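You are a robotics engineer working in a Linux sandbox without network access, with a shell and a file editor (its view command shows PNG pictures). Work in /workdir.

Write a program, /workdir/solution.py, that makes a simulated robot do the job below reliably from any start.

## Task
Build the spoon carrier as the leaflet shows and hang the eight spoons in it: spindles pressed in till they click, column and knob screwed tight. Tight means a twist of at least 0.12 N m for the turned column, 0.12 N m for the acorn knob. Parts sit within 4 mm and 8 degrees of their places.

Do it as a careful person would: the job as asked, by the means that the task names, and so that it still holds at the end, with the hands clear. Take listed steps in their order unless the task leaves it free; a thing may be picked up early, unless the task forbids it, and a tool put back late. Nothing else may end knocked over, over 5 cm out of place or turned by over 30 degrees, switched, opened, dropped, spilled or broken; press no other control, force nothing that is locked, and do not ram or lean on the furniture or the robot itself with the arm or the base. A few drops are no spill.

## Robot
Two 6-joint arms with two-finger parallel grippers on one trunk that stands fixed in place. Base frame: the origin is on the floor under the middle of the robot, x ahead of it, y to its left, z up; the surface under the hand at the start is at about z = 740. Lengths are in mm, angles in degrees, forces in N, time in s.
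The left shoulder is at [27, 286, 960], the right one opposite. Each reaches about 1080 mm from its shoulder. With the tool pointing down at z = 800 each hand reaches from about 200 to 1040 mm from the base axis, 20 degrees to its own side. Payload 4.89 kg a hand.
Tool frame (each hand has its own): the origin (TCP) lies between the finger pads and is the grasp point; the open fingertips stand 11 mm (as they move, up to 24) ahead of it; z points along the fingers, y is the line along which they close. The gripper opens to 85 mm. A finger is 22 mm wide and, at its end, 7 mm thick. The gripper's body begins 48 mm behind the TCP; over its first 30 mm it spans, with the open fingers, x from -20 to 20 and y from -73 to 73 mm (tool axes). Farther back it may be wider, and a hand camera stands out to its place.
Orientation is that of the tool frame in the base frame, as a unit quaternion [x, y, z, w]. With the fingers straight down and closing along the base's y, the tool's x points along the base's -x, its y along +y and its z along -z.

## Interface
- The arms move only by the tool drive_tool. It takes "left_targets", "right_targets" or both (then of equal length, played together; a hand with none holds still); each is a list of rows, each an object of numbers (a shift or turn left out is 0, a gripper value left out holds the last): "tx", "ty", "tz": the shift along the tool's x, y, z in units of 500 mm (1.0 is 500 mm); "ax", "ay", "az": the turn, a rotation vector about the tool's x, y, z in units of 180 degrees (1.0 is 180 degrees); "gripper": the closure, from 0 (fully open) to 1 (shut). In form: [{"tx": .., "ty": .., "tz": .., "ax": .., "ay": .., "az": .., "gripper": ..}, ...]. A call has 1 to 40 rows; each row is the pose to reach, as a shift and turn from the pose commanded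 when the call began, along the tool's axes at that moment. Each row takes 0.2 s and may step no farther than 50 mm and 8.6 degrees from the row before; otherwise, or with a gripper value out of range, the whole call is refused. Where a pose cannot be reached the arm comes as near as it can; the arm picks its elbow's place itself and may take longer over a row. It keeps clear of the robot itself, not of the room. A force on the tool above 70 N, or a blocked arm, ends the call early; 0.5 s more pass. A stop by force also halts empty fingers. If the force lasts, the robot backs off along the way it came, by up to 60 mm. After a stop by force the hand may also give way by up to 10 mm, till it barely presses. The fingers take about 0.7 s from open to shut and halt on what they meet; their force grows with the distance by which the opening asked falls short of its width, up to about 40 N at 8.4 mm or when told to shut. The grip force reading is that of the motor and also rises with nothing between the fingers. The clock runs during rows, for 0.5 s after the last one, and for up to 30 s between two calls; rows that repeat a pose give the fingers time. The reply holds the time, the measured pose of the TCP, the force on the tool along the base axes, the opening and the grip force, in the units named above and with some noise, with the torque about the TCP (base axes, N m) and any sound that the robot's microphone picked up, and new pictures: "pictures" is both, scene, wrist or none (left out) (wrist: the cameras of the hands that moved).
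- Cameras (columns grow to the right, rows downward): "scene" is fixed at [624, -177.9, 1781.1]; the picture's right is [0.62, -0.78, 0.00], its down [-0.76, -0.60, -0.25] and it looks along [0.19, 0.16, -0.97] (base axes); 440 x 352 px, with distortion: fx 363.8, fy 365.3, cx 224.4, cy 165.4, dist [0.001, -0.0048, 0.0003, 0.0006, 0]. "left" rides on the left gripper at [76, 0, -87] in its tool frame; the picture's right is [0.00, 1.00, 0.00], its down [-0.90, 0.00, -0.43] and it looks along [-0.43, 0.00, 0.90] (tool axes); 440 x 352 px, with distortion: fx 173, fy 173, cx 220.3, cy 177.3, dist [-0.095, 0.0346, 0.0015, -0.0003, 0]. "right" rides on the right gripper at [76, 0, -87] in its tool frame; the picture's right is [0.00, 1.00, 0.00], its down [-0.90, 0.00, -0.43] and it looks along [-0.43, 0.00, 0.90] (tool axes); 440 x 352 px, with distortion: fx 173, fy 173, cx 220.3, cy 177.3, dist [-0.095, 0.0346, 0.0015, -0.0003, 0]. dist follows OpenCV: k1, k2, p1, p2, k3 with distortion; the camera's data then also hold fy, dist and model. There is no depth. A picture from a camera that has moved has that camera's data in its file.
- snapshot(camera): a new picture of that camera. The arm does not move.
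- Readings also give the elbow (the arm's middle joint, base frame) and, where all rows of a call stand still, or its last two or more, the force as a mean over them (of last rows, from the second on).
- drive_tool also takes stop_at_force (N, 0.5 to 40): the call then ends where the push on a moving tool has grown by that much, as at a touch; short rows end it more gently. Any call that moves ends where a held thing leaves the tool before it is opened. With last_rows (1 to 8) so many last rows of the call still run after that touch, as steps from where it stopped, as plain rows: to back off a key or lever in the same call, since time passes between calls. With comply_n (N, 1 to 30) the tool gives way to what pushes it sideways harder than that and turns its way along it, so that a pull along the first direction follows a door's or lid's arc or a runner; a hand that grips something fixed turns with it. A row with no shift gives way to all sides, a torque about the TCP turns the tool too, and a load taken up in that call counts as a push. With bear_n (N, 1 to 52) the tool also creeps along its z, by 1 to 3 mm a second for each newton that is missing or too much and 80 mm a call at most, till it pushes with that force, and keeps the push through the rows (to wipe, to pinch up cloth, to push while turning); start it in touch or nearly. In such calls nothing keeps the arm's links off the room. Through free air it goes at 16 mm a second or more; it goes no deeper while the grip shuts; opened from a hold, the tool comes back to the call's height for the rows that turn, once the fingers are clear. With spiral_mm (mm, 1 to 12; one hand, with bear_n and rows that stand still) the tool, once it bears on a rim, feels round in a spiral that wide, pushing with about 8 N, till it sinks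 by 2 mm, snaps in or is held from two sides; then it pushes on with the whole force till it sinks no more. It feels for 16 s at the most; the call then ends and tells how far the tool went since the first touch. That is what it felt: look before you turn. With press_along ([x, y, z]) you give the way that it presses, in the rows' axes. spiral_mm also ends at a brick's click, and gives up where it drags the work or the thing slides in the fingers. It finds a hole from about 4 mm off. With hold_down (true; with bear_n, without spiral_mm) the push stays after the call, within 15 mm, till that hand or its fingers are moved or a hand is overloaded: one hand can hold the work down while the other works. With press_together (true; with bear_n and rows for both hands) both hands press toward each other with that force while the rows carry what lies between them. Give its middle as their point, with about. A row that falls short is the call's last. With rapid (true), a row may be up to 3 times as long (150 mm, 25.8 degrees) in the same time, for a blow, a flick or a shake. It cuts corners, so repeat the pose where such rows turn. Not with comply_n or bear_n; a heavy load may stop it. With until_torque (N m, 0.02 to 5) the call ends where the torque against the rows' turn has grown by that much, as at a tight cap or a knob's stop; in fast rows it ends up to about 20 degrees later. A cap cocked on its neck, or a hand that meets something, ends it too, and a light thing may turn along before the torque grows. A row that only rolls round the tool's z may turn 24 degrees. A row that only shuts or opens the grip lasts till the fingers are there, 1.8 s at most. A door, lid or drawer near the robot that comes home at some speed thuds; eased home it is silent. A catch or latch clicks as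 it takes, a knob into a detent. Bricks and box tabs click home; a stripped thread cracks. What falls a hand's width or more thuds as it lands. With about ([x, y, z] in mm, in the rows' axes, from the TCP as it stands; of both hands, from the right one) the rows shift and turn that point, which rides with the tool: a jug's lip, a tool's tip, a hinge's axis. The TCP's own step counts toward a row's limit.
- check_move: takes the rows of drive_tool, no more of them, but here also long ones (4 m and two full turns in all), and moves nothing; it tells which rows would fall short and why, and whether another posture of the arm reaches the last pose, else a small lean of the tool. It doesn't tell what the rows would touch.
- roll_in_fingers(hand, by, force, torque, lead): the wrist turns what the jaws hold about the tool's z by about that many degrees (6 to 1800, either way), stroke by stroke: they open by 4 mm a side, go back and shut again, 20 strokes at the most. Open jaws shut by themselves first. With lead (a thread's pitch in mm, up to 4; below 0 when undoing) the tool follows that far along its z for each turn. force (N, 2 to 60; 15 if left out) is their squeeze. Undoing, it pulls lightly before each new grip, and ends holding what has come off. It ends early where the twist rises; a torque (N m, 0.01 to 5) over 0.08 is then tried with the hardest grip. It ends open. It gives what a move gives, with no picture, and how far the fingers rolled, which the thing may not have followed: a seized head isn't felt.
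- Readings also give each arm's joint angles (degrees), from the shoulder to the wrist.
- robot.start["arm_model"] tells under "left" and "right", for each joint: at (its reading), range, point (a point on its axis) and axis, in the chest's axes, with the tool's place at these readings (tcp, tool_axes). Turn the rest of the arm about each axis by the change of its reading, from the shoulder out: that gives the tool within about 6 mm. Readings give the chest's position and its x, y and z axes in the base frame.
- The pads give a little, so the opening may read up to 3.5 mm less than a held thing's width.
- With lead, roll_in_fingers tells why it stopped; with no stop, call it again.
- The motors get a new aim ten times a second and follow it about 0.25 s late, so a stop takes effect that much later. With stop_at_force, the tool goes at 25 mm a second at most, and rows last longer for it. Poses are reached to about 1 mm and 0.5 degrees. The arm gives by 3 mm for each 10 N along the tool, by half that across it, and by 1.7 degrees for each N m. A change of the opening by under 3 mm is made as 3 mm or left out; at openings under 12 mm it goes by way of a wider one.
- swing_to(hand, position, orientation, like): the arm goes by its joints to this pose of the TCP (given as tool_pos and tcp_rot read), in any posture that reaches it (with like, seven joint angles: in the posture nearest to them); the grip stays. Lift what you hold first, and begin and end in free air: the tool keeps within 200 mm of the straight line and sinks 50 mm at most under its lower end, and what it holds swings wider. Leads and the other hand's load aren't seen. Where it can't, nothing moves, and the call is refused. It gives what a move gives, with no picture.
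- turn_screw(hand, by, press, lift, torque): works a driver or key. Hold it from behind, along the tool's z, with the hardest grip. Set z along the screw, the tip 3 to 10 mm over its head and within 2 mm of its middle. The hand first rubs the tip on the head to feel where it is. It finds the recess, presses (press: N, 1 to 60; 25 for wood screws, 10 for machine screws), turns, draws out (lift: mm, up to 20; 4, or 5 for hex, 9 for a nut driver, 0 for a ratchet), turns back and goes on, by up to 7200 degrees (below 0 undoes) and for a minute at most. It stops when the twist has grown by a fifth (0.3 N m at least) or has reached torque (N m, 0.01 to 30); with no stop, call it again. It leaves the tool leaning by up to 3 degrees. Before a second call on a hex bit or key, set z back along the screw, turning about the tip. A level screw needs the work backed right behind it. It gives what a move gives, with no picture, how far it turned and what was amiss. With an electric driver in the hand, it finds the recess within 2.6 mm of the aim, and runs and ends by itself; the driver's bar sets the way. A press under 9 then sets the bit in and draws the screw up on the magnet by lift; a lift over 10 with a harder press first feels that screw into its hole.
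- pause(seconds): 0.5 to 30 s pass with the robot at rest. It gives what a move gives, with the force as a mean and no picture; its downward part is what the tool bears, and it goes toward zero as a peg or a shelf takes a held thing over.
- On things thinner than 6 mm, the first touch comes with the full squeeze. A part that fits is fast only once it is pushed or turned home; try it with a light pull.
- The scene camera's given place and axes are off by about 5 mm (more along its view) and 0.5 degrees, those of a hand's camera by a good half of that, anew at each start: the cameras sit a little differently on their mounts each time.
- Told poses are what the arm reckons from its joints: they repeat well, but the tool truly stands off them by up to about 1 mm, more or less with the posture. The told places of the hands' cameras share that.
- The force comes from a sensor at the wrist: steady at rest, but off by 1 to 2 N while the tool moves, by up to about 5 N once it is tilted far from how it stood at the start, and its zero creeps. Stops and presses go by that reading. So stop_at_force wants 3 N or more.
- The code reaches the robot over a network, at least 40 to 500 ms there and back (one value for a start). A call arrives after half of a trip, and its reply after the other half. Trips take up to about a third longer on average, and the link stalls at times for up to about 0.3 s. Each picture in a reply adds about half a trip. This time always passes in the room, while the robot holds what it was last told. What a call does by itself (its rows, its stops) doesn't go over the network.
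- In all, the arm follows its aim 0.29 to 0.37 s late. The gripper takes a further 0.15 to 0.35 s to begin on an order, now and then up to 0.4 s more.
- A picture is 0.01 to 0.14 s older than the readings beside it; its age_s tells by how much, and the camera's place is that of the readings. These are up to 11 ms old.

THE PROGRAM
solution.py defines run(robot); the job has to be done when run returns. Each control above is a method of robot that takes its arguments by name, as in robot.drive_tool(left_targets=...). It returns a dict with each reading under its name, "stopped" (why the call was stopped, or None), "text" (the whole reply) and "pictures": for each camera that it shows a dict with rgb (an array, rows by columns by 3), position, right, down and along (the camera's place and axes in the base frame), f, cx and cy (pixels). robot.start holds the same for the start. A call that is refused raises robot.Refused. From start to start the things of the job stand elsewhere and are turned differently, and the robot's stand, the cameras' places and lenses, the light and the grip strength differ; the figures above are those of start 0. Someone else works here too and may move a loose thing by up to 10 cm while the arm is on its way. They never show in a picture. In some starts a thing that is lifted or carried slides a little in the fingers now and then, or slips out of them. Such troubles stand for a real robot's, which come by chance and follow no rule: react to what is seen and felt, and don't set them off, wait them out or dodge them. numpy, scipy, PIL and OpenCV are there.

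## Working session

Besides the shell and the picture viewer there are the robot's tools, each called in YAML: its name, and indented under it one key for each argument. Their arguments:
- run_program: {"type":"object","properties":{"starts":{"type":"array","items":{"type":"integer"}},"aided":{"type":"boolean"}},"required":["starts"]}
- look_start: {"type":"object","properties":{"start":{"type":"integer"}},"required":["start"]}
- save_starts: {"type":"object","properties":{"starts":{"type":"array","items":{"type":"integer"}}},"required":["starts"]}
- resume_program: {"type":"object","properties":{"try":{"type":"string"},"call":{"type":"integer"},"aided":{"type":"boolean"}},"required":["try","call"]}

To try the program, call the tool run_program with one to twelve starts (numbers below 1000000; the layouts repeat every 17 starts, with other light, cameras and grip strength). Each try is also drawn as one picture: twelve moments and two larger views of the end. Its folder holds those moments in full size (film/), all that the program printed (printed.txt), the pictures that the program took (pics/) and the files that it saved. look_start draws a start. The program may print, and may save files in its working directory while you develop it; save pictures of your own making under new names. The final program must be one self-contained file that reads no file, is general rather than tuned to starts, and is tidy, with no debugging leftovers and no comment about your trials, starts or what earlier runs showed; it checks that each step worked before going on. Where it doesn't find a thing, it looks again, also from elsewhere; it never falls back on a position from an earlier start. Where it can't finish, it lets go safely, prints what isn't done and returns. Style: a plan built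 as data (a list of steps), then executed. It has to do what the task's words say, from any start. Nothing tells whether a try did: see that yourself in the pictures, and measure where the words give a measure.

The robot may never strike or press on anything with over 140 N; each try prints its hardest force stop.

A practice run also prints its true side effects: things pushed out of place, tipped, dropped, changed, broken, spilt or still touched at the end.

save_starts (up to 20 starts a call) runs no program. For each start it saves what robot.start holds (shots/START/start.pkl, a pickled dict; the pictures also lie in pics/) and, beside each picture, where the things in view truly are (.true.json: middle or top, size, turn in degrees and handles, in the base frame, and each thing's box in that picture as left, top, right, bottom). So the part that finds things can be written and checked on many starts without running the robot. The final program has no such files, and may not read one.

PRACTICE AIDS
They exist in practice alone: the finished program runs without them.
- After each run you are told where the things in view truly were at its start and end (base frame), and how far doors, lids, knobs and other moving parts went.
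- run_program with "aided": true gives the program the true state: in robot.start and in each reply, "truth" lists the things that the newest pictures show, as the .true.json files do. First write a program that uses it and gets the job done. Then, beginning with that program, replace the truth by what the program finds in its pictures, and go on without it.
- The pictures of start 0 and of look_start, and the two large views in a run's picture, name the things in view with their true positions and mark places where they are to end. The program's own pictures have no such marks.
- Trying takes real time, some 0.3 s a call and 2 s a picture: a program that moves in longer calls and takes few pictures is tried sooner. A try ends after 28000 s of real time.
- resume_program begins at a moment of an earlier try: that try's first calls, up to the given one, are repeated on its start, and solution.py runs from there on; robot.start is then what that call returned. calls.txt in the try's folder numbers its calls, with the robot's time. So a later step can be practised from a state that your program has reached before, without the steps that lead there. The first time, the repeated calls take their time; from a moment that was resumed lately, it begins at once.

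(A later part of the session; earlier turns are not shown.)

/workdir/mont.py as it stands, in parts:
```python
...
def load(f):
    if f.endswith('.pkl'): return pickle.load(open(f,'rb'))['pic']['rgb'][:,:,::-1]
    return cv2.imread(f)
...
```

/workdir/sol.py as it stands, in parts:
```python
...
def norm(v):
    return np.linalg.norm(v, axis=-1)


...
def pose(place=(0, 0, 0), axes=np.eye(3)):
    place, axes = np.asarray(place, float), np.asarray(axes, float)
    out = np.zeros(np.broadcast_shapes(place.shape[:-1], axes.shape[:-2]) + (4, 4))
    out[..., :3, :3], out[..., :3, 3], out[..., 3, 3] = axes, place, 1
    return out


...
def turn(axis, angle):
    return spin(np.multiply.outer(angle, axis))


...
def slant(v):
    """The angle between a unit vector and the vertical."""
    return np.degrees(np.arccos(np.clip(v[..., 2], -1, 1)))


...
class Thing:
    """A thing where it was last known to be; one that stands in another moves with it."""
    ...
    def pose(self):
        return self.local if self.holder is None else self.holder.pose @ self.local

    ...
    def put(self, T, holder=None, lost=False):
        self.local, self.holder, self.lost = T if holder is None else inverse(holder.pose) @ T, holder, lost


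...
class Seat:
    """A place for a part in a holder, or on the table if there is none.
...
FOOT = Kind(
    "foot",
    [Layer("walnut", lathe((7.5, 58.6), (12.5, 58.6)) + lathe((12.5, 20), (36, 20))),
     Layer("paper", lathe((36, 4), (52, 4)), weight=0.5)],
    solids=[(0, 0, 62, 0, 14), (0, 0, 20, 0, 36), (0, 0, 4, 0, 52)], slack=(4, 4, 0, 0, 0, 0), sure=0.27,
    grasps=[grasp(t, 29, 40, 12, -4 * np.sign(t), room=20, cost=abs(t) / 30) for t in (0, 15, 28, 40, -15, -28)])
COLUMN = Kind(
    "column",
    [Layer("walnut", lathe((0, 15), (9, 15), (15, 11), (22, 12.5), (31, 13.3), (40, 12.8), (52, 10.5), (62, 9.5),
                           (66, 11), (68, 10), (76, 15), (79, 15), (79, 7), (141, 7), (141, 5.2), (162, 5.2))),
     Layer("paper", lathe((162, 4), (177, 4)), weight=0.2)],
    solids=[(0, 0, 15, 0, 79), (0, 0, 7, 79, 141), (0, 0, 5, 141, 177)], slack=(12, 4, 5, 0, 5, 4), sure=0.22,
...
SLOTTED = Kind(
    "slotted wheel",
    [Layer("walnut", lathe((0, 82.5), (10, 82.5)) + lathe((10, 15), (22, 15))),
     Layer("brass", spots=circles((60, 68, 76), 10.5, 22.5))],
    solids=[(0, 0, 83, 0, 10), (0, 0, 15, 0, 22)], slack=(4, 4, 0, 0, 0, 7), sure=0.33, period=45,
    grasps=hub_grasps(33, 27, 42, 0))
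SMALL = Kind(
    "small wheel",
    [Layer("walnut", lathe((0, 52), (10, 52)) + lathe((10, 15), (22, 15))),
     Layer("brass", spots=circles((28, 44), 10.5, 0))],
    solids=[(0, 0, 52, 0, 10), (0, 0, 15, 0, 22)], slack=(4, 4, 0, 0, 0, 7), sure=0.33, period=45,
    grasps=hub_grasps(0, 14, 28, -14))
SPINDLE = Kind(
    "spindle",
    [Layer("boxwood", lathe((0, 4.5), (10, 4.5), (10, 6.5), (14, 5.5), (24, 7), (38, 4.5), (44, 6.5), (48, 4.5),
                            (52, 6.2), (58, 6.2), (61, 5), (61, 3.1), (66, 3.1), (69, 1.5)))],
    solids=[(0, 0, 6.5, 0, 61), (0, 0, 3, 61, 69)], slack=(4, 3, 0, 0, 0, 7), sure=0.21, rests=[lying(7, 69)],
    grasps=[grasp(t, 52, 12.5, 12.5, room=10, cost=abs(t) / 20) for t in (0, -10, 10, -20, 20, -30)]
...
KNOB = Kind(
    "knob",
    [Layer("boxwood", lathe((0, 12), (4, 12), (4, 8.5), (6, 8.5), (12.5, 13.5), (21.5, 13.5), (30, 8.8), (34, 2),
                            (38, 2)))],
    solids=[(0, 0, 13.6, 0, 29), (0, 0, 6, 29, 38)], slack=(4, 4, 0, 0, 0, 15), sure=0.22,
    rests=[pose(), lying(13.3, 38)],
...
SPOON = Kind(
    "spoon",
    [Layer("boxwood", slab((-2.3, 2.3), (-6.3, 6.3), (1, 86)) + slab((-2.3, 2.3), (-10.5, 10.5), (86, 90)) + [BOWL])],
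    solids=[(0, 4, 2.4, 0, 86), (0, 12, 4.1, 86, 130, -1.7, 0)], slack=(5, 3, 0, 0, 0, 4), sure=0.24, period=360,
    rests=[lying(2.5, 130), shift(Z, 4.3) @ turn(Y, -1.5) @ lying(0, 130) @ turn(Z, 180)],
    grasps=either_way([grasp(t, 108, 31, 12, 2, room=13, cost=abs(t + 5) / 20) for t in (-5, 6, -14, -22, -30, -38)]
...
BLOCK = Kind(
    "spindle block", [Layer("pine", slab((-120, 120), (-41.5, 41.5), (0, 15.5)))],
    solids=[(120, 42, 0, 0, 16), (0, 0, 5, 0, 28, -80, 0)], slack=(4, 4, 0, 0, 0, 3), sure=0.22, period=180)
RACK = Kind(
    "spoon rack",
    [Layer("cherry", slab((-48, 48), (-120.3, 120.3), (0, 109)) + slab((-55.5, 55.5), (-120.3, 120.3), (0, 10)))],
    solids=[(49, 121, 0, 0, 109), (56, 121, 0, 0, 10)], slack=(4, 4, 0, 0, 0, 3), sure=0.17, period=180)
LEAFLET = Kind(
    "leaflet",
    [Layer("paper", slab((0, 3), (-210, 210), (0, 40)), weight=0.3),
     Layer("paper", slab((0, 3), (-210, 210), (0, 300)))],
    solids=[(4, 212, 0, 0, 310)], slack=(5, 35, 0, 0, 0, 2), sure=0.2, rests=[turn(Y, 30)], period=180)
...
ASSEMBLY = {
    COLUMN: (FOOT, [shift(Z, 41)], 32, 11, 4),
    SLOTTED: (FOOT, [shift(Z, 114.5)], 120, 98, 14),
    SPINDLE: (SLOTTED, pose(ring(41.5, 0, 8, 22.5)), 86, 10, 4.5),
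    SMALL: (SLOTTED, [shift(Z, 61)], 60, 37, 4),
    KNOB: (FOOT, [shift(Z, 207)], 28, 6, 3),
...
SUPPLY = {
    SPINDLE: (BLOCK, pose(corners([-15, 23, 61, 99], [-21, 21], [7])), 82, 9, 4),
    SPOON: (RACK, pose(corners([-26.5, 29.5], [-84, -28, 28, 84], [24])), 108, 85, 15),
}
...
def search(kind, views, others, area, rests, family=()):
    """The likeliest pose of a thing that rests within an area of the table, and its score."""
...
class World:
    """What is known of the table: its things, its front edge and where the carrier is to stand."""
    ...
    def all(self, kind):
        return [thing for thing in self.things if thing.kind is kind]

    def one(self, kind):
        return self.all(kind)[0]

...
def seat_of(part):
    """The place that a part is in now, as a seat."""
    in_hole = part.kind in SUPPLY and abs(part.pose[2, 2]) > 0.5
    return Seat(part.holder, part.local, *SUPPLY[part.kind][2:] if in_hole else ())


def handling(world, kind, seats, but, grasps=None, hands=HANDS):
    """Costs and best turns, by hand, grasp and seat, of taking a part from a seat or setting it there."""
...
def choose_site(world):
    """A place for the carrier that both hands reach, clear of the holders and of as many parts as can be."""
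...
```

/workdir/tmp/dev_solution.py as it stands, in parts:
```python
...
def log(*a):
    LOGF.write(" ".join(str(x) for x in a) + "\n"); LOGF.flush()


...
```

```bash
cd /workdir; cat > tmp/sl.py <<'E'
import glob,re
rows=[]
for f in sorted(glob.glob('runs/0*/log.txt')):
    L=open(f).read().split('\n')
    if any('DEVDROP' in l for l in L): dev=True
    else: dev=False
    for i,l in enumerate(L):
        if l.startswith('TROUBLE the spoon slipped'):
            j=max(k for k in range(i) if L[k].startswith('PICK'))
            devd=any('DEVDROP' in x for x in L[j:i])
            pos=re.search(r'\[\s*([-\d. ]+)\] lean(\d+)',L[i-1]) or re.search(r'\[\s*([-\d. ]+)\] lean(\d+)',L[i-2])
            nxt=next((x for x in L[i+1:] if x.startswith('FIND spoon')),'')
            ok=not any(x.startswith("TROUBLE the spoon wasn't") or "get a look" in x for x in L[i+1:i+1+next((k for k,x in enumerate(L[i+1:]) if x.startswith('PICK')),len(L))])
            loc=[x for x in L[i+1:i+1+next((k for k,x in enumerate(L[i+1:]) if x.startswith('PICK')),len(L))] if 'locate spoon' in x]
            print(f.split('/')[1],'dev' if devd else 'NAT',L[j].split('grasp')[1][:70],'|',pos and (pos[1],pos[2]),'found' if ok else 'LOST',loc[-1][14:50] if loc and ok else '')
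E
python tmp/sl.py
```

```text
029_start68 dev  3 [ 864.2 -302.2  829. ] -> [693.4  54.9 778.5] slotted wheel | ('753.5 -146.2 1067.3', '23') found  [ 765.6 -114.9  744. ] tilt 90 0.28
029_start68 dev  0 [ 820.  -236.5  829. ] -> [642.3  39.5 778.5] slotted wheel | ('654.1   21.9 1139. ', '5') found  [ 766.4 -114.6  744. ] tilt 90 0.29
029_start69 dev  3 [ 773.  -225.6  829. ] -> [740.7 -64.6 778.5] slotted wheel | ('770.1 -225.5  991.2', '22') found  [ 773.  -226.4  828.5] tilt 1 0.36 
029_start69 dev  3 [ 777.8 -393.5  829. ] -> [689.5 -84.8 778.5] slotted wheel | ('728.7 -227.5 1016.7', '16') found  [711.1  35.3 840.8] tilt 163 0.27 
029_start70 dev  0 [897.2 -95.6 829. ] -> [720.6  86.5 778.5] slotted wheel | ('779.5   25.6 1014.3', '21') found  [812.8  14.7 744. ] tilt 90 0.28 
029_start80 dev  0 [ 779.9 -288.5  829. ] -> [762.7  30.9 778.5] slotted wheel | ('781.1 -289.9 1060.1', '5') found  [ 779.3 -289.   829.1] tilt 0 0.34 
029_start80 dev  3 [ 849.5 -250.7  829. ] -> [684.   92.9 778.5] slotted wheel | ('793.9 -137.4 1091.6', '19') found  [688.4 -84.2 744. ] tilt 90 0.31 
029_start82 dev  4 [ 795.7 -166.4  829. ] -> [627.8 135.3 778.5] slotted wheel | ('667.3  -20.3 1065.6', '26') found  [675.5 153.5 811.8] tilt 152 0.27 
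029_start82 dev  4 [ 778.7 -243.8  829. ] -> [688.5  20.  778.5] slotted wheel | ('689.    15.5 1003.4', '30') found  [714.7   7.6 744. ] tilt 90 0.30 
032_start83 dev  0 [ 883.7 -223.3  829. ] -> [746.1  28.4 778.5] slotted wheel | ('806.3  -83.8 1103.3', '25') found  [ 720.6 -104.6  744. ] tilt 90 0.29
032_start83 dev  4 [ 846.3 -153.6  829. ] -> [686.2 -86.9 778.5] slotted wheel | ('842.1 -152.8  991.2', '30') found  [ 845.9 -152.4  830.4] tilt 2 0.36 
032_start83 dev  4 [ 846.3 -153.6  829. ] -> [685.6 -86.7 778.5] slotted wheel | ('781.2 -139.1 1015.1', '20') found  [ 758.  -127.1  751.2] tilt 85 0.27
032_start85 dev  0 [ 853.9 -355.4  829. ] -> [763.  -13.2 778.5] slotted wheel | ('830.9 -266.3 1060.5', '5') found  [ 858.6 -232.   856.6] tilt 91 0.26
032_start85 dev  3 [ 864.7 -300.4  829. ] -> [688.1  55.5 778.5] slotted wheel | ('862.1 -300.3  991.7', '22') found  [ 865.3 -301.2  828.1] tilt 1 0.33 
032_start85 dev  3 [ 864.7 -300.4  829. ] -> [688.3  55.7 778.5] slotted wheel | ('861.9 -299.8  978.5', '22') found  [ 865.4 -300.8  827.9] tilt 1 0.34 
032_start86 dev  2 [ 826.9 -224.1  829. ] -> [768.8 -26.  778.5] slotted wheel | ('826.4 -224.8  991.9', '14') found  [ 826.  -224.   829.4] tilt 0 0.37 
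032_start86 dev  3 [ 770.9 -225.5  829. ] -> [743.4 -71.  778.5] slotted wheel | ('764.2 -193.  1002.7', '15') found  [925.5 -88.8 744. ] tilt 90 0.32 
032_start86 NAT  14 [925.5 -88.8 744. ] -> [ 670. -235.  744.] None | ('767.1 -227.   957. ', '5') LOST 
032_start86 dev  4 [ 773.8 -337.5  829. ] -> [627.1 -11.3 778.5] slotted wheel | ('673.2 -115.9 1075. ', '30') found  [ 662.4 -130.8  744. ] tilt 90 0.33
032_start87 dev  0 [ 841.7 -112.1  829. ] -> [762.8  23.2 778.5] slotted wheel | ('842.9 -111.9  992.1', '5') found  [ 841.3 -112.4  830. ] tilt 1 0.35 
032_start87 dev  4 [ 931.1 -199.7  829. ] -> [741.4 -28.1 778.5] slotted wheel | ('863.2 -141.1 1061.4', '17') found  [964.2  37.5 744. ] tilt 90 0.34 
032_start87 dev  3 [ 949.4 -252.6  829. ] -> [641.2  72.5 778.5] slotted wheel | ('848.2 -112.7 1074.3', '21') found  [ 987.  -249.6  744. ] tilt 90 0.36
032_start88 dev  3 [ 961.4 -234.3  829. ] -> [736.  -69.  778.5] slotted wheel | ('845.7 -150.3 1035.1', '17') LOST 
032_start88 NAT  4 [ 872.  -387.2  829. ] -> [645.6  41.9 778.5] slotted wheel | ('867.1 -386.1  944.1', '30') found  [ 872.9 -388.2  828.2] tilt 2 0.27 
032_start88 dev  4 [ 872.  -387.2  829. ] -> [645.7  40.4 778.5] slotted wheel | ('868.  -385.8  991.4', '30') found  [ 873.  -389.2  828.4] tilt 2 0.29 
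032_start88 dev  0 [ 895.  -277.6  829. ] -> [682.4 -84.9 778.5] slotted wheel | ('827.  -214.6 1005.6', '4') found  [854.  -44.3 744. ] tilt 90 0.23 
032_start89 dev  0 [ 899.9 -172.5  829. ] -> [739.2  45.1 778.5] slotted wheel | ('900.9 -171.8  991.9', '5') found  [ 900.  -171.9  827.8] tilt 0 0.35 
032_start89 dev  3 [880.1   3.5 829. ] -> [691.5  66.3 778.5] slotted wheel | ('877.6   3.4 991.5', '22') found  [879.9   3.9 827.7] tilt 1 0.35 sea
032_start89 dev  4 [923.2 -63.  829. ] -> [641.   46.2 778.5] slotted wheel | ('920.1 -61.6 991. ', '30') found  [922.7 -62.2 831.2] tilt 0 0.43 sea
032_start89 NAT  2 [868.4 -51.3 829. ] -> [636.7 -51.5 778.5] slotted wheel | ('866.9 -51.1 942. ', '14') found  [868.1 -52.2 831.2] tilt 1 0.38 sea
032_start90 dev  0 [ 790.8 -162.9  829. ] -> [729.   86.8 778.5] slotted wheel | ('791.7 -162.8  992.7', '5') found  [ 792.2 -163.3  827.3] tilt 1 0.39 
032_start90 dev  0 [ 765.9 -238.   829. ] -> [766.3  -7.8 778.5] slotted wheel | ('766.8 -237.6  992.3', '5') found  [ 766.1 -238.8  831.4] tilt 1 0.39 
032_start90 dev  4 [ 841. -263.  829.] -> [636.2  44.7 778.5] slotted wheel | ('836.7 -265.   991.2', '30') found  [ 841.5 -264.5  826.9] tilt 1 0.38 
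032_start91 dev  3 [ 924.4 -391.1  829. ] -> [700.6  51.5 778.5] slotted wheel | ('922.  -391.3  991.7', '22') found  [ 923.3 -392.1  830. ] tilt 1 0.28 
032_start91 dev  3 [ 924.4 -391.1  829. ] -> [698.3  52.2 778.5] slotted wheel | ('833.6 -234.6 1091.8', '21') found  [ 827.4 -239.1  744. ] tilt 90 0.29
032_start91 dev  4 [ 883.3 -323.4  829. ] -> [685.1 -87.9 778.5] slotted wheel | ('829.5 -264.4 1022.7', '23') found  [ 843.5 -196.   744. ] tilt 90 0.30
032_start92 dev  2 [ 778.2 -203.5  829. ] -> [763.7 -22.2 778.5] slotted wheel | ('776.7 -203.1  965.2', '14') found  [ 778.1 -202.   827.4] tilt 1 0.35 
032_start92 dev  2 [ 778.2 -203.5  829. ] -> [762.  -22.1 778.5] slotted wheel | ('777.8 -203.1  992.2', '14') found  [ 778.5 -202.6  826.5] tilt 1 0.39 
032_start92 dev  4 [ 792.3 -257.7  829. ] -> [737.9 -71.9 778.5] slotted wheel | ('775.7 -212.1 1004.8', '24') found  [ 715.6 -100.1  744. ] tilt 90 0.34
032_start93 dev  5 [ 776.1 -197.3  829. ] -> [739.5 111.3 778.5] slotted wheel | ('770.6 -199.1  990.8', '38') found  [ 776.2 -196.9  830.3] tilt 1 0.36 
032_start93 dev  5 [ 776.1 -197.3  829. ] -> [738.4 110.7 778.5] slotted wheel | ('775.6 -120.8 1024.5', '27') found  [ 983.6 -256.5  744. ] tilt 90 0.33
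032_start93 dev  4 [ 811.8 -303.5  829. ] -> [616.1  69.8 778.5] slotted wheel | ('722.9 -286.1 1149.6', '30') found  [ 677.9 -385.4  744. ] tilt 90 0.34
032_start94 dev  4 [ 829.4 -138.2  829. ] -> [691.2  19.2 778.5] slotted wheel | ('824.9 -137.5  991.5', '30') found  rack [ 800.9 -166.9  794.5] tilt 0 
032_start94 dev  0 [ 768.3 -249.2  829. ] -> [672.7 159.9 778.5] slotted wheel | ('768.6 -249.3  992. ', '5') found  [ 766.5 -249.4  829.7] tilt 1 0.23 
032_start94 dev  4 [ 827.3 -196.4  829. ] -> [627.1 131.1 778.5] slotted wheel | ('823.  -196.1  991.2', '30') found  [ 827.6 -192.8  829.8] tilt 6 0.28 
033_start100 dev  0 [ 900.7 -166.7  829.2] -> [740.1  32.2 778.5] slotted wheel | ('850.3 -143.2 1040.9', '4') found  [1072.1 -237.4  744.3] tilt 88 0.48
033_start100 dev  0 [ 847.2 -150.2  829.2] -> [691.4  53.9 778.5] slotted wheel | ('847.2 -150.8  991.9', '5') found  [ 849.9 -150.9  829.1] tilt 1 0.62 
033_start100 dev  4 [933.6 -59.6 829.2] -> [640.6  32.7 778.5] slotted wheel | ('929.8 -58.7 991.2', '30') found  [935.3 -61.1 830.5] tilt 1 0.65 sea
033_start100 dev  4 [933.6 -59.6 829.2] -> [638.7  34.2 778.5] slotted wheel | ('929.7 -58.4 977.3', '30') found  [935.6 -61.3 831.4] tilt 1 0.61 sea
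033_start100 dev  4 [933.6 -59.6 829.2] -> [638.6  34.3 778.5] slotted wheel | ('929.4 -59.  991.3', '30') found  [935.6 -61.5 831.1] tilt 1 0.65 sea
033_start101 dev  0 [ 827.9 -232.4  829.2] -> [762.4 -15.1 778.5] slotted wheel | ('828.7 -232.8  992. ', '5') found  [ 829.  -231.3  829.5] tilt 1 0.50 
033_start101 dev  0 [ 827.9 -232.4  829.2] -> [762.4 -14.6 778.5] slotted wheel | ('828.4 -231.9  992.2', '5') found  [ 829.3 -231.2  829.3] tilt 2 0.50 
033_start101 dev  4 [ 884.1 -344.2  829.2] -> [743.1 -62.8 778.5] slotted wheel | ('880.  -344.5  991.2', '30') found  [ 885.5 -343.6  829.6] tilt 1 0.56 
033_start101 dev  4 [ 884.1 -344.2  829.2] -> [742.5 -62.5 778.5] slotted wheel | ('879.9 -343.9  992. ', '30') found  [ 885.  -343.9  830.1] tilt 1 0.56 
033_start101 dev  4 [ 884.1 -344.2  829.2] -> [742.3 -62.6 778.5] slotted wheel | ('818.  -214.7 1015.7', '30') found  [754.5 -61.8 751.7] tilt 98 0.42 
033_start102 dev  0 [ 854.4 -357.6  829.2] -> [762.4 -16.6 778.5] slotted wheel | ('855.1 -357.9  978.7', '5') found  [ 855.1 -357.3  829.7] tilt 0 0.50 
033_start102 dev  3 [ 865.  -302.6  829.2] -> [692.6  53.  778.5] slotted wheel | ('862.4 -302.   991.4', '22') found  [ 866.6 -302.5  829.7] tilt 1 0.53 
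033_start102 dev  4 [ 865.  -302.6  829.2] -> [738.6 -68.8 778.5] slotted wheel | ('861.3 -301.8  991.7', '30') found  [ 866.  -302.1  829.8] tilt 0 0.50 
033_start102 dev  0 [ 886.3 -192.6  829.2] -> [642.7  33.9 778.5] slotted wheel | ('887.6 -192.4  992.1', '5') found  [ 887.2 -192.8  829.6] tilt 1 0.46 
033_start102 dev  0 [ 886.3 -192.6  829.2] -> [643.6  35.2 778.5] slotted wheel | ('886.7 -192.3  992.5', '5') found  [ 887.4 -192.5  829.6] tilt 1 0.43 
033_start103 dev  0 [ 771.4 -225.4  829.3] -> [763.3 -13.7 778.5] slotted wheel | ('771.9 -225.1  992.2', '5') found  [ 772.4 -224.7  829.4] tilt 0 0.54 
033_start103 dev  0 [ 771.4 -225.4  829.2] -> [761.6 -13.1 778.5] slotted wheel | ('769.1 -163.9 1023.4', '2') found  [ 755.5 -130.   744.3] tilt 88 0.48
033_start103 dev  0 [ 827.4 -224.   829.3] -> [741.8 -63.1 778.5] slotted wheel | ('827.6 -223.6  992.2', '5') found  [ 827.5 -222.5  830.5] tilt 1 0.61 
033_start103 dev  0 [ 827.4 -224.   829.2] -> [741.5 -62.7 778.5] slotted wheel | ('828.2 -223.9  965.6', '5') found  [ 828.2 -223.2  830.5] tilt 1 0.60 
033_start103 dev  0 [ 827.4 -224.   829.2] -> [741.5 -63.2 778.5] slotted wheel | ('828.6 -223.1  991.7', '5') found  [ 828.1 -223.3  830.6] tilt 1 0.60 
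033_start104 dev  1 [ 861.7 -162.5  829.2] -> [736.9  75.2 778.5] slotted wheel | ('865.  -160.9  991.7', '6') found  [ 862.6 -163.3  830.3] tilt 2 0.42 
033_start104 dev  1 [ 861.7 -162.5  829.2] -> [737.6  77.5 778.5] slotted wheel | ('811.  -152.6 1044.7', '5') found  [ 741.3 -215.1  742.5] tilt 90 0.53
033_start104 dev  2 [896.6 -91.5 829.2] -> [688.6  95.2 778.5] slotted wheel | ('835.8  -37.  1063.3', '29') found  [773.9 -97.7 742.5] tilt 90 0.47 
033_start104 dev  4 [ 950.8 -250.5  829.2] -> [742.1 -23.5 778.5] slotted wheel | ('853.1 -146.9 1061.7', '28') found  [ 774.9 -209.5  742.5] tilt 90 0.53
033_start104 dev  4 [ 879.8 -215.5  829.2] -> [741.2 -24.1 778.5] slotted wheel | ('792.9  -78.5 1027.4', '17') found  [739.4 -85.8 742.5] tilt 90 0.48 
033_start105 dev  0 [ 872.2 -384.5  829.2] -> [744.2  34.4 778.5] slotted wheel | ('785.3 -265.6 1048. ', '2') found  rack [ 917.  -307.7  794.5] tilt 0 
033_start105 dev  46 [ 873.1 -384.6  829.2] -> [744.9  33.6 778.5] slotted wheel | ('872.3 -384.3  978.7', '5') found  [ 874.  -384.7  831. ] tilt 1 0.49 
033_start105 dev  0 [ 928.  -395.5  829.2] -> [764.1 -16.  778.5] slotted wheel | ('907.4 -345.7 1045.7', '24') found  [ 772.  -312.5  752.4] tilt 90 0.47
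033_start105 dev  0 [ 939.  -340.6  829.2] -> [765.4 -16.2 778.5] slotted wheel | ('878.5 -262.2 1067.8', '4') found  [1035.2 -184.4  744.3] tilt 88 0.50
033_start105 dev  9 [ 905.9 -219.8  829.2] -> [622.2 -17.4 778.5] slotted wheel | ('882.4 -214.5  986.8', '72') found  [ 907.5 -219.6  830.2] tilt 1 0.50 
033_start106 dev  0 [ 900.2 -173.6  829.2] -> [748.7  41.4 778.5] slotted wheel | ('900.6 -173.3  992.1', '5') found  [ 901.8 -174.4  830.4] tilt 1 0.61 
033_start106 dev  1 [ 845.5 -161.4  829.2] -> [751.4  37.4 778.5] slotted wheel | ('801.6  -69.7 1073.7', '3') found  [831.1  -3.9 744.3] tilt 88 0.54 
033_start106 dev  0 [ 900.2 -173.6  829.2] -> [771.3 -13.6 778.5] slotted wheel | ('846.4 -144.4 1022.5', '3') found  [ 865.4 -158.6  914.5] tilt 1 0.54 
033_start106 dev  0 [869.9 -52.1 829.2] -> [702.1  58.  778.5] slotted wheel | ('870.2 -51.8 991.7', '5') found  [871.  -52.6 830.8] tilt 2 0.58 sea
033_start106 dev  0 [869.9 -52.1 829.2] -> [703.4  58.8 778.5] slotted wheel | ('870.9 -52.4 991.9', '5') found  [871.1 -53.  830.7] tilt 3 0.34 
033_start95 dev  1 [ 848.3 -309.9  829.3] -> [754.4  62.7 778.5] slotted wheel | ('851.  -311.8  991.8', '6') found  [ 849.7 -309.9  830.8] tilt 1 0.55 
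033_start95 dev  1 [ 848.3 -309.9  829.2] -> [755.5  63.1 778.5] slotted wheel | ('851.2 -311.4  964.6', '6') found  [ 849.1 -310.2  830.7] tilt 1 0.54 
033_start95 dev  1 [ 848.3 -309.9  829.2] -> [755.9  63.2 778.5] slotted wheel | ('814.2 -171.9 1064. ', '4') found  [ 737.1 -160.9  742.5] tilt 90 0.55
033_start95 dev  1 [ 870.2 -258.4  829.3] -> [775.8  13.4 778.5] slotted wheel | ('873.4 -259.1  991.1', '6') found  [ 870.6 -259.3  831.6] tilt 0 0.59 
033_start95 dev  0 [ 870.2 -258.4  829.2] -> [777.4  13.  778.5] slotted wheel | ('859.7 -227.3 1076.5', '4') found  [ 951.5 -258.4  749.5] tilt 94 0.44
033_start96 dev  0 [ 839.4 -193.3  829.2] -> [739.4  31.9 778.5] slotted wheel | ('840.4 -193.   992.1', '5') found  [ 840.2 -193.2  830.7] tilt 1 0.68 
033_start96 dev  3 [ 902.6 -241.1  829.2] -> [688.5  51.1 778.5] slotted wheel | ('900.1 -241.4  991.3', '22') found  [ 903.8 -240.   830. ] tilt 1 0.67 
033_start96 dev  4 [ 847.1 -248.8  829.2] -> [737.9 -68.1 778.5] slotted wheel | ('805.9 -183.4 1059.3', '16') found  [ 623.9 -235.8  742.5] tilt 90 0.51
033_start96 dev  4 [ 910.3 -296.5  829.2] -> [737.7 -69.5 778.5] slotted wheel | ('873.7 -252.6 1011. ', '27') found  [ 803.8 -264.3  744.3] tilt 88 0.61
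033_start96 dev  4 [ 854.8 -304.2  829.2] -> [636.4  30.7 778.5] slotted wheel | ('850.4 -304.1  991.9', '30') found  [ 854.9 -304.   831.1] tilt 1 0.65 
033_start97 dev  1 [ 867.5 -194.9  829.2] -> [740.4  75.4 778.5] slotted wheel | ('821.  -174.7 1042.8', '8') found  [ 735.6 -134.7  742.5] tilt 90 0.47
033_start97 dev  2 [ 851.8 -248.6  829.2] -> [689.3  93.  778.5] slotted wheel | ('851.1 -248.1  992.5', '14') found  [ 851.9 -249.2  830.5] tilt 0 0.51 
033_start97 dev  2 [ 851.8 -248.6  829.2] -> [689.   94.3 778.5] slotted wheel | ('851.1 -248.6  992.3', '14') found  [ 853.  -249.5  831.1] tilt 1 0.57 
033_start97 dev  2 [ 851.8 -248.6  829.2] -> [689.2  94.  778.5] slotted wheel | ('851.3 -248.8  992. ', '14') found  [ 852.2 -248.8  831. ] tilt 1 0.58 
033_start97 dev  2 [ 851.8 -248.6  829.2] -> [689.5  94.  778.5] slotted wheel | ('851.1 -248.3  992. ', '14') found  [ 853.2 -249.6  830.5] tilt 1 0.52 
033_start98 dev  1 [ 801.  -111.7  829.2] -> [737.6 114.5 778.5] slotted wheel | ('804.2 -111.   991.7', '6') found  [ 802.2 -111.8  830.2] tilt 1 0.77 
033_start98 dev  1 [ 801.  -111.7  829.2] -> [737.1 114.  778.5] slotted wheel | ('803.5 -110.9  991.7', '6') found  [ 801.8 -112.1  831.1] tilt 1 0.68 
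033_start98 dev  1 [ 818.5 -164.9  829.2] -> [763.5  64.  778.5] slotted wheel | ('821.5 -164.2  965. ', '6') found  [ 819.3 -165.7  830.3] tilt 1 0.72 
033_start98 dev  0 [854.2 -94.2 829.2] -> [690.  128.7 778.5] slotted wheel | ('854.9 -94.  991.8', '5') found  [854.5 -94.5 830.8] tilt 1 0.64 sea
033_start98 dev  0 [854.2 -94.2 829.2] -> [689.6 130.8 778.5] slotted wheel | ('733.5   58.5 1093.6', '18') found  rack [ 852.4 -182.   794.5] tilt 0 
033_start99 dev  0 [688.8 -99.5 829.2] -> [744.4  46.  778.5] slotted wheel | ('689.3 -98.8 991.7', '5') found  [ 758.  -105.   830.6] tilt 8 0.65 
033_start99 dev  0 [ 754.3 -100.6  829.2] -> [744.1  45.9 778.5] slotted wheel | ('738.   -71.2 1052.2', '7') found  [751.3 -33.5 830.8] tilt 10 0.48 
040_start5031 NAT  3 [ 882.7 -232.1  829.2] -> [741.4 -66.1 778.5] slotted wheel | ('880.  -232.   968.4', '22') found  [ 883.7 -232.2  829. ] tilt 1 0.51 
040_start5031 NAT  9 [ 826.8 -400.1  829.2] -> [619.9 -16.5 778.5] slotted wheel | ('786.9 -372.5 1043. ', '77') found  [ 754.6 -459.8  742.5] tilt 90 0.43
050_start159 NAT  3 [ 856.9 -431.8  829.2] -> [622.6  -5.7 778.5] slotted wheel | ('646.  -140.7 1000.1', '22') LOST 
050_start162 NAT  8 [ 770.4 -247.6  829.2] -> [689.4  20.4 778.5] slotted wheel | ('746.7 -246.4  982.3', '58') found  [ 770.6 -246.9  830. ] tilt 0 0.53 
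```

```bash
cd /workdir; python - <<'E'
import pickle,glob,json,numpy as np
s=pickle.load(open(glob.glob('shots/*/start.pkl')[0],'rb'))
for k,v in s['arm_model']['right'].items(): print(k,v)
for r,(a,b) in {182:(470,560),186:(505,600)}.items():
    print(r)
    for f in sorted(glob.glob(f'runs/059_start{r}/pics/*.json'),key=lambda f:int(f.split('/')[-1].split('_')[0])):
        n=int(f.split('/')[-1].split('_')[0])
        if a<=n<=b:
            j=json.load(open(f)); R=np.array([j['right'],j['down'],j['along']])
            # tool axes from camera axes
            z=-0.43*R[1]+0.90*R[2]; x=-0.90*R[1]-0.43*R[2]
            tcp=np.array(j['position'])-76*x+87*z
            print(' ',n,tcp.round(),'lean',round(np.degrees(np.arccos(-z[2]/np.linalg.norm(z)))),end=';')
    print()
E
```

```text
at [-4.58, 19.11, 0.0, 81.92, 101.08, 90.05, -4.63]
range [[-170.0, 170.0], [-95.0, 112.0], [0.0, 0.0], [2.0, 164.0], [-66.0, 273.0], [-170.0, 170.0], [-175.0, 175.0]]
point [[60.0, -420.0, 0.0], [71.0, -282.4, 0.0], [71.0, -282.4, 0.0], [199.2, -424.1, 401.6], [582.8, -454.9, 326.6], [592.9, -328.3, 326.6], [692.7, -336.4, 226.7]]
axis [[0.0, 0.0, 1.0], [0.0799, 0.9968, 0.0], [0.0, 0.0, 0.0], [0.0799, 0.9968, 0.0], [-0.0799, -0.9968, 0.0], [-0.9968, 0.0799, -0.001], [0.0009, -0.001, -1.0]]
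slides [False, False, False, False, False, False, False]
tcp [692.8, -336.5, 84.7]
tool_axes [[-1.0, -0.0009, -0.0009], [-0.0009, 1.0, -0.001], [0.0009, -0.001, -1.0]]
182
  481 [ 721. -267.  903.] lean 58;  496 [ 735. -213.  892.] lean 72;  509 [ 797. -171.  925.] lean 22;  517 [728.  71. 969.] lean 3;  519 [684. 129. 990.] lean 31;  523 [ 681. -105.  896.] lean 6;  525 [ 691. -144.  860.] lean 37;  527 [ 649. -147.  870.] lean 43;  529 [ 620. -106.  899.] lean 36;  531 [ 716. -130.  850.] lean 39;  533 [ 728. -231. 1005.] lean 8;  535 [ 813. -261. 1022.] lean 22;  537 [ 754. -154. 1047.] lean 10;  540 [ 814. -128.  952.] lean 22;  544 [ 757.  291. 1010.] lean 8;  546 [ 794.  251. 1014.] lean 22;  548 [ 792.   91. 1049.] lean 10;  552 [814. 132. 958.] lean 22;  555 [ 888. -599.  837.] lean 3;  557 [ 898. -556.  819.] lean 31;  559 [ 880. -606.  841.] lean 24;
186
  507 [ 761.  -36. 1004.] lean 14;  517 [ 764. -290.  903.] lean 58;  531 [ 806. -234.  923.] lean 22;  538 [ 728.  -78. 1003.] lean 22;  547 [ 760. -401.  892.] lean 72;  581 [ 809. -345.  924.] lean 22;  589 [729.  20. 969.] lean 3;  591 [686.  79. 989.] lean 31;  593 [ 773. -142.  887.] lean 14;  595 [ 730. -171.  902.] lean 24;  597 [ 678. -178.  898.] lean 36;  599 [ 684. -176.  902.] lean 13;
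```

```bash
cd /workdir; cp -r src src_old8; cat fake.py; cat ed.py; cat lg.sh
```

```text
"""kinematic dry run: planning only"""
import sol,sys,time,pickle
from sol import *
np.set_printoptions(precision=1,suppress=True,linewidth=170)
class Fake:
    class Refused(Exception): pass
    def __init__(s):
        s.T={'left':pose((536,165,1004))@DOWN,'right':pose((632,-267,1092))@DOWN};s.g={'left':85.,'right':85.};s.t=0;s.start=s.rep();s.width=0;s.n=0
    def rep(s,**k):
        d=dict(stopped=None,clock=s.t)
        for h in HANDS: d.update({h+'_tool_pos':at(s.T[h]),h+'_tcp_rot':Rotation.from_matrix(s.T[h][:3,:3]).as_quat(),h+'_finger_gap':s.g[h],h+'_ft_torque':[0,0,0]})
        d.update(k);return d
    def drive_tool(s,**k):
        h='left' if 'left_targets' in k else 'right';rows=k[h+'_targets'];assert len(rows)<=40
        P=np.array([s.T[h]]+[s.T[h]@pose(np.array([r['tx'],r['ty'],r['tz']])*500)@spin(np.array([r['ax'],r['ay'],r['az']])*180) for r in rows])
        D=inverse(P[:-1])@P[1:];assert norm(at(D)).max()<48 and norm(rotation_vector(D)).max()<8.2,(norm(at(D)).max(),norm(rotation_vector(D)).max())
        s.T[h]=P[-1];s.t+=.2*len(rows)+.8
        if 'stop_at_force' in k and s.cell.arms[h].held is not None: s.T[h]=shift(Z,7)@P[-1];return s.rep(stopped='force') if len(rows)<21 or norm(at(D[-1]))<.1 else (s.T.__setitem__(h,P[-1]) or s.rep())
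        if 'gripper' in rows[-1]: s.g[h]=max((1-rows[-1]['gripper'])*85,s.width)
        if 'bear_n' in k: return s.rep(heard='snap',stopped='x')
        if 'until_torque' in k: return s.rep(stopped='torque grew')
        return s.rep()
    def roll_in_fingers(s,**k): s.t+=140;return s.rep(**{'fingers rolled':720})
def dry(w,front,verbose=False):
    r=Fake();cell=Cell(r);r.cell=cell;W=cell.world;K={k.name:k for k in (LEAFLET,RACK,BLOCK,SLOTTED,SMALL,FOOT,COLUMN,KNOB)}
    W.things=[Thing(K[n],T) for n,T in w];W.front=front
    b=W.one(BLOCK)
    if b.pose[1,0]>0: b.local=b.local@turn(Z,180)
    for kind,(holder,places,*_) in SUPPLY.items(): W.things+=[Thing(kind,l,W.one(holder)) for l in places]
    class V:
        def __init__(s,arm): s.eye=at(arm.pose@pose(CAMERA));r.t+=.5;r.n+=1
    Arm.look=lambda a:V(a);sol.confirm=lambda *a:True
    sol.locate=lambda w,t,*a:(1,t.pose,None)
    def co(arm,part,tool,hold):
        r.width=hold.width;CO(arm,part,tool,hold);r.width=0
    def tw(arm,part):
        return .2
    log=[]
    def pk(arm,m):
        c=handling(W,m.part.kind,[seat_of(m.part)],[m.part],[m.grasp],[arm.name])[0].min();c2=handling(W,m.part.kind,[m.seat],[m.part],[m.grasp],[arm.name])[0].min()
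        j=[g is m.grasp for g in m.part.kind.grasps].index(True)
        log.append(f"{m.part.kind.name[:3]}{'' if m.seat.in_carrier else '>'}:{arm.name[0]}{j}/{c:.0f}/{c2:.0f}");PK(arm,m)
    sol.close_on,sol.pick,sol.twist=co,pk,tw
    t=time.time();ok=True
    for st in PLAN[1:]:
        if not attempt(cell,st): ok=False;break
    print('OK' if ok else 'FAIL',W.site[:2].round(),f'{r.t:.0f}s {r.n}pics cpu{time.time()-t:.0f}',' '.join(log),flush=True)
    return ok
CO,PK=sol.close_on,sol.pick
if __name__=='__main__':
    W=pickle.load(open('tmp/worlds.pkl','rb'))
    for i in map(int,sys.argv[1:]):
        print(i,end=' ');dry(W[i][:-1],W[i][-1][1])
def sub(p,a,b):
    s=open('/workdir/src/'+p).read(); assert s.count(a)==1,(p,s.count(a),a); open('/workdir/src/'+p,'w').write(s.replace(a,b))
def between_(p,a,z,b):
    s=open('/workdir/src/'+p).read(); i=s.index(a); j=s.index(z,i); open('/workdir/src/'+p,'w').write(s[:i]+b+s[j:])
# usage: sh lg.sh RUN FROMSTEP TOSTEP [all]
d=$(ls -d /workdir/runs/*$1 | tail -1)
awk "/^STEP $2 /,/^STEP $3 /" $d/log.txt | if [ -z "$4" ]; then grep -v "^  [0-9]* .* drive [0-9]*  \|'stop_at_force': 7.*gap [0-9.]*$\|^  search"; else cat; fi | grep -v " look$" | sed -e "s/'lead': 1.25, //" -e "s/np.float64//g" -e "s/; the commanded.*one//" -e "s/; the commanded.*//" -e "s/, 'press_along.*]}/}/" -e "s/stopped in row//" -e "s/the force on the tool changed by as much as was asked/force/" -e "s/<.* attempt/</" -e "s/moved \[0. 0. 0.\] 0.0deg//" -e "s/'stop_at_force': /sf/" -e "s/the .* tool went since the first touch//" -e "s/([a-z]* hand)//" -e "s/  */ /g" | cut -c1-190
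```

```bash
cd /workdir; export OMP_NUM_THREADS=1; cat > tmp/q1.py <<'E'
import sys; sys.path.insert(0,'/workdir')
import sol,pickle
from sol import *
np.set_printoptions(precision=0,suppress=True,linewidth=200)
Ws=pickle.load(open('tmp/worlds.pkl','rb'))
K={k.name:k for k in (LEAFLET,RACK,BLOCK,SLOTTED,SMALL,FOOT,COLUMN,KNOB)}
for i in range(17):
    W=World();W.things=[Thing(K[n],T) for n,T in Ws[i][:-1]];W.front=Ws[i][-1][1]
    for kind,(holder,places,*_) in SUPPLY.items(): W.things+=[Thing(kind,l,W.one(holder)) for l in places]
    W.site=choose_site(W);foot=W.one(FOOT);foot.put(pose(W.site))
    for k in (COLUMN,SLOTTED,SMALL,KNOB): W.one(k).local,W.one(k).holder=ASSEMBLY[k][1][0],W.one(ASSEMBLY[k][0])
    for p,l in zip(W.all(SPINDLE),ASSEMBLY[SPINDLE][1]): p.local,p.holder=l,W.one(SLOTTED)
    bs=np.arange(-180,180,15)
    seats=[Seat(W.one(SLOTTED),turn(Z,b+180)@pose((-68.3,0,-76)),106,86,15) for b in bs]
    top=[g for g in SPOON.grasps if slant(-g.pose[:3,2])<40 and g.firm]
    gives=handling(W,SPOON,seats,(),top,['right'])[0][0]
    takes=np.concatenate([handling(W,SPOON,[seat_of(p)],[p],top,['right'])[0][0] for p in W.all(SPOON)],-1)
    c=(takes[:,:,None]+gives[:,None,:]).min(0)
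    if i==0: print(' '*15,' '.join(f'{b:4d}' for b in bs))
    f=lambda a:' '.join('   -' if not np.isfinite(x) else f'{x:4.0f}' for x in a)
    print(f'{i:2d}',W.site[:2],'min',f(c.min(0)));print(' '*11,'max',f(c.max(0)))
E
python tmp/q1.py
```

```text
                -180 -165 -150 -135 -120 -105  -90  -75  -60  -45  -30  -15    0   15   30   45   60   75   90  105  120  135  150  165
 0 [692. -16.] min    4    4    4    4    4    4    4    4    4    4    4    4    4    -    -    4    4    4    4    4    4    4    4    4
            max    4    4    4    4    4    4    4    4    4    4    4    4    4    -    -    4    4    4    4    4    4    4    4    4
 1 [692. -16.] min    4    4    4    4    4    4    4    4    4    4    4    4    4    -    -    4    4    4    4    4    4    4    4    4
            max    4    4    4    4    4    4    4    4    4    4    4    4    4    -    -    4    4    4    4    4    4    4    4    4
 2 [692.  32.] min    4    4    4    4    4    4    4    4    4    4    4    4    4    6    -    5    5    4    4    4    4    4    4    4
            max    4    4    4    4    4    4    4    4    5    5    5    7    -    -    -    -    -    -    6    5    5    4    4    4
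 3 [692. -16.] min    4    4    4    4    4    4    4    4    4    4    4    4    4    -    -    4    4    4    4    4    4    4    4    4
            max    4    4    4    4    4    4    4    4    5    5    5    5    6    -    -    -    7    5    5    5    4    4    4    4
 4 [696.  -8.] min    4    4    4    4    4    4    4    4    4    4    4    4    4    -    -    4    4    4    4    4    4    4    4    4
            max    -    -    -    -    -    -    -    -    -    -    -    -    -    -    -    -    -    -    -    -    -    -    -    -
 5 [692.  16.] min    4    4    4    4    4    4    4    4    4    4    4    4    4    6    -    5    4    4    4    4    4    4    4    4
            max    4    4    4    4    4    4    4    4    4    4    4    4    4    6    -    5    4    4    4    4    4    4    4    4
 6 [692. -16.] min    4    4    4    4    4    4    4    4    4    4    4    4    4    -    -    4    4    4    4    4    4    4    4    4
            max    4    4    4    4    4    4    4    4    4    5    5    5    5    -    -    5    5    5    5    4    4    4    4    4
 7 [692. -16.] min    4    4    4    4    4    4    4    4    4    4    4    4    4    -    -    4    4    4    4    4    4    4    4    4
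            max    4    4    4    4    4    4    4    4    4    4    4    4    4    -    -    4    4    4    4    4    4    4    4    4
 8 [692.  56.] min    4    4    4    4    4    4    4    4    4    4    4    4    5    -    -    -    -    5    4    4    4    4    4    4
            max    4    4    4    4    4    4    4    4    4    4    4    4    5    -    -    -    -    5    4    4    4    4    4    4
 9 [684.  88.] min    4    4    4    4    4    4    4    4    4    4    4    5    -    -    -    -    -    -    5    4    4    4    4    4
            max    4    4    4    4    4    4    4    4    4    4    4    5    -    -    -    -    -    -    5    4    4    4    4    4
10 [692.   8.] min    4    4    4    4    4    4    4    4    4    4    4    4    4    -    -    4    4    4    4    4    4    4    4    4
            max    4    4    4    4    4    4    4    4    4    4    4    4    4    -    -    5    4    4    4    4    4    4    4    4
11 [692. -16.] min    4    4    4    4    4    4    4    4    4    4    4    4    4    -    -    4    4    4    4    4    4    4    4    4
            max    4    4    4    4    4    4    4    4    4    4    4    4    4    -    -    4    4    4    4    4    4    4    4    4
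12 [692.  24.] min    4    4    4    4    4    4    4    4    4    4    4    4    4    6    -    5    4    4    4    4    4    4    4    4
            max    4    4    4    4    4    4    4    4    4    4    4    4    4    6    -    5    5    4    4    4    4    4    4    4
13 [692.  56.] min    4    4    4    4    4    4    4    4    4    4    4    4    5    -    -    -    -    5    4    4    4    4    4    4
            max    4    4    4    4    4    4    4    4    4    4    4    4    5    -    -    -    -    5    4    4    4    4    4    4
14 [684.  88.] min    4    4    4    4    4    4    4    4    4    4    4    5    -    -    -    -    -    -    5    4    4    4    4    4
            max    4    4    4    4    4    4    4    4    4    4    4    5    -    -    -    -    -    -    5    4    4    4    4    4
15 [692. -16.] min    4    4    4    4    4    4    4    4    4    4    4    4    4    -    -    4    4    4    4    4    4    4    4    4
            max    5    5    5    5    5    5    5    5    6    6    6    -    -    -    -    -    -    -    6    6    5    5    5    5
16 [692. -16.] min    4    4    4    4    4    4    4    4    4    4    4    4    4    -    -    4    4    4    4    4    4    4    4    4
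            max    4    4    4    4    4    4    4    4    4    4    4    4    4    -    -    4    4    4    4    4    4    4    4    4
```

```bash
cd /workdir; cat > tmp/sl2.py <<'E'
import glob,re
for f in sorted(glob.glob('runs/0*/log.txt')):
    L=open(f).read().split('\n')
    for i,l in enumerate(L):
        if l.startswith('TROUBLE the') and 'slipped' in l:
            j=max([k for k in range(i) if L[k].startswith('PICK')] or [0])
            if any('DEVDROP' in x for x in L[j:i]): continue
            k=i-1
            while not re.match(r'\s+\d+ \d+s',L[k]): k-=1
            end=i+1+next((k for k,x in enumerate(L[i+1:]) if x.startswith('PICK')),len(L))
            loc=[x for x in L[i+1:end] if 'locate '+l.split()[2] in x]
            m=re.search(r'\[\s*([-\d. ]+)\] lean(\d+).*gap (.*)',L[k])
            print(f.split('/')[1][:3],f.split('start')[1][:-8],l.split()[2],m[1],'|',re.sub(r'; the commanded.*?one','',m[3])[:34].replace('STOP','').strip(),'THUD' if 'thud' in L[k] else '','->',re.sub(r'\s+',' ',loc[-1].split('[')[1])[:24] if loc else '', 'LOST' if any("wasn't found" in x for x in L[i+1:end]) else '')
E
python tmp/sl2.py | sort -k3,3 -s | cut -c1-130
```

```text
027 59 column 1020.   285.2  814.8 | 0.0  stopped in row 4 (left ha  ->  
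040 5012 column 655.6 106.4 821.3 | 0.0  stopped in row 2 (left ha  -> 689.3 94.3 870. ] tilt 3 
049 148 column 695.2 -227.7  791.2 | 0.0  stopped in row 5 (left ha  ->  641.9 -226.6 755.8] til 
025 36 foot 693.2  23.  824.  | 0.0  ->  
032 88 foot 899.1 -79.7 824.  | 0.0  stopped in row 1 (right h  -> 899.4 -82.1 766. ] tilt  
032 90 foot 705.7  14.6 825.7 | 2.0  stopped in row 6 (right h  -> 830.3 -4.7 766. ] tilt 0 
049 148 foot 684.4 -48.9 820.9 | 29.7  stopped in row 4 (right  -> 681.7 -49.6 766. ] tilt  
032 83 knob 755.7 -314.   807.1 | 0.0  stopped in row 5 (right h  ->  856.8 -268.6 761.3] til 
032 84 knob 709.6 -192.5  858.2 | 0.0  stopped in row 14 (right THUD ->  741.9 -276.8 870. ] til LOST
041 127 knob 844.3  49.9 807.9 | 0.0  stopped in row 8 (left ha  -> 842.9 65.6 753.3] tilt 9 
043 144 knob 861.6  35.9 806.6 | 0.0  stopped in row 4 (right h  -> 868.7 26.1 753.3] tilt 9 
050 161 knob 862.8 -17.5 806.8 | 0.0  stopped in row 4 (right h  -> 812.8 -69. 753.3] tilt 9 
050 162 knob 841.2  33.8 807.5 | 0.0  stopped in row 4 (right h  -> 730.5 -29.1 753.3] tilt  
029 78 small 771.6  79.  816.2 | 0.0  stopped in row 4 (right h  -> 772.4 80.4 751. ] tilt 0 
032 88 small 703.3  12.  816.4 | 0.0  stopped in row 4 (right h  -> 702.8 11.1 751. ] tilt 0 
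032 91 small 770.7 -275.6  815.5 | 0.0  stopped in row 4 (right h  ->  770.8 -272.9 751. ] til 
040 5061 small 696.8 191.3 930.8 | 0.0  stopped in row 5 (left ha  -> 694.2 199.7 751. ] tilt  
050 161 small 713.9  40.8 815.9 | 0.0  stopped in row 4 (right h  -> 713.6 41.1 751. ] tilt 0 
027 66 spindle 819.9 277.9 940.1 | 0.0  stopped in row 4 (left ha  ->  LOST
029 71 spindle 648.8 -49.7 956.  | 0.0  stopped in row 1 (right h  -> 686.1 58.4 889.6] tilt 3 
029 73 spindle 773.7  68.4 976.2 | 0.0  stopped in row 9 (left ha THUD -> 757.7 61.9 747. ] tilt 9 
032 83 spindle 859.9 361.7 893.  | 0.0  stopped in row 7 (left ha  -> 886.3 342.9 761.4] tilt  
032 91 spindle 770.6  73.7 848.9 | 0.0  stopped in row 12 (left h  -> 798.5 120.1 747. ] tilt  
032 91 spindle 750.  145.4 879.5 | 0.0  stopped in row 6 (left ha  -> 677.5 86.9 747. ] tilt 9 
032 91 spindle 860.1  80.  827.8 | 0.0  stopped in row 5 (left ha  -> 865.4 76.4 787.6] tilt 2 
034 108 spindle 859.2 153.3 828.  | 0.0  stopped in row 5 (left ha  -> 922.2 168.3 763. ] tilt  
034 109 spindle 906.7 296.8 887.2 | 0.0  stopped in row 6 (left ha  -> 925.3 278.7 747.8] tilt  
034 109 spindle 897.4 268.7 838.4 | 0.0  stopped in row 9 (left ha  -> 928.5 275.3 763. ] tilt  
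034 111 spindle 659.5 128.5 929.3 | 0.0  stopped in row 4 (left ha  -> 919.5 313.7 747.8] tilt  
034 111 spindle 891.9 327.4 892.2 | 0.0  stopped in row 7 (left ha  -> 918.7 313.7 747.8] tilt  
034 111 spindle 893.  308.6 837.5 | 0.0  stopped in row 6 (left ha  -> 920.4 314.1 747.8] tilt  
034 113 spindle 793.2 308.6 822.  | 0.0  stopped in row 12 (left h  -> 900.4 251. 747.8] tilt 0 
034 113 spindle 770.4 296.3 806.7 | 0.0  stopped in row 4 (left ha  -> 900. 250.9 747.8] tilt 0 
034 117 spindle 661.2   24.2 1003.7 | 0.0  stopped in row 13 (left h THUD -> 884.9 382.3 747.8] tilt  
034 118 spindle 832.1 229.1 848.7 | 0.0  stopped in row 10 (left h  -> 912. 289.2 747.8] tilt 0 
040 5061 spindle 779.  163.2 999.3 | 0.0  stopped in row 9 (left ha THUD -> 773.7 154. 747. ] tilt 9 
049 156 spindle 817.8  85.5 943.  | 0.0  stopped in row 4 (left ha THUD -> 864. 105.5 791.8] tilt 1 
050 158 spindle 719.3  68.8 997.7 | 0.0  stopped in row 9 (left ha THUD -> 891.7 258.3 747.8] tilt  
050 158 spindle 796.6 193.2 932.  | 0.0  stopped in row 4 (left ha  -> 996.4 215.5 747. ] tilt  
050 166 spindle 923.4 316.  869.7 | 0.0  stopped in row 5 (left ha  -> 922.3 316.7 782.3] tilt  
032 86 spoon 767.1 -227.   957.  | 0.0  stopped in row 5 (right h  -> 713.9 27. 812.4] tilt 15 LOST
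032 88 spoon 867.1 -386.1  944.1 | 0.0  stopped in row 5 (right h  ->  872.9 -388.2 828.2] til 
032 89 spoon 866.9 -51.1 942.  | 0.0  stopped in row 5 (right h  -> 868.1 -52.2 831.2] tilt  
040 5031 spoon 880.  -232.   968.4 | 0.0  stopped in row 7 (right h  ->  883.7 -232.2 829. ] til 
040 5031 spoon 786.9 -372.5 1043.  | 0.0  stopped in row 4 (right h  ->  754.6 -459.8 742.5] til 
050 159 spoon 646.  -140.7 1000.1 | 0.0  stopped in row 10 (right THUD -> 863.1 128. 760.3] tilt 8 LOST
050 162 spoon 746.7 -246.4  982.3 | 0.0  stopped in row 8 (right h  ->  770.6 -246.9 830. ] til 
```

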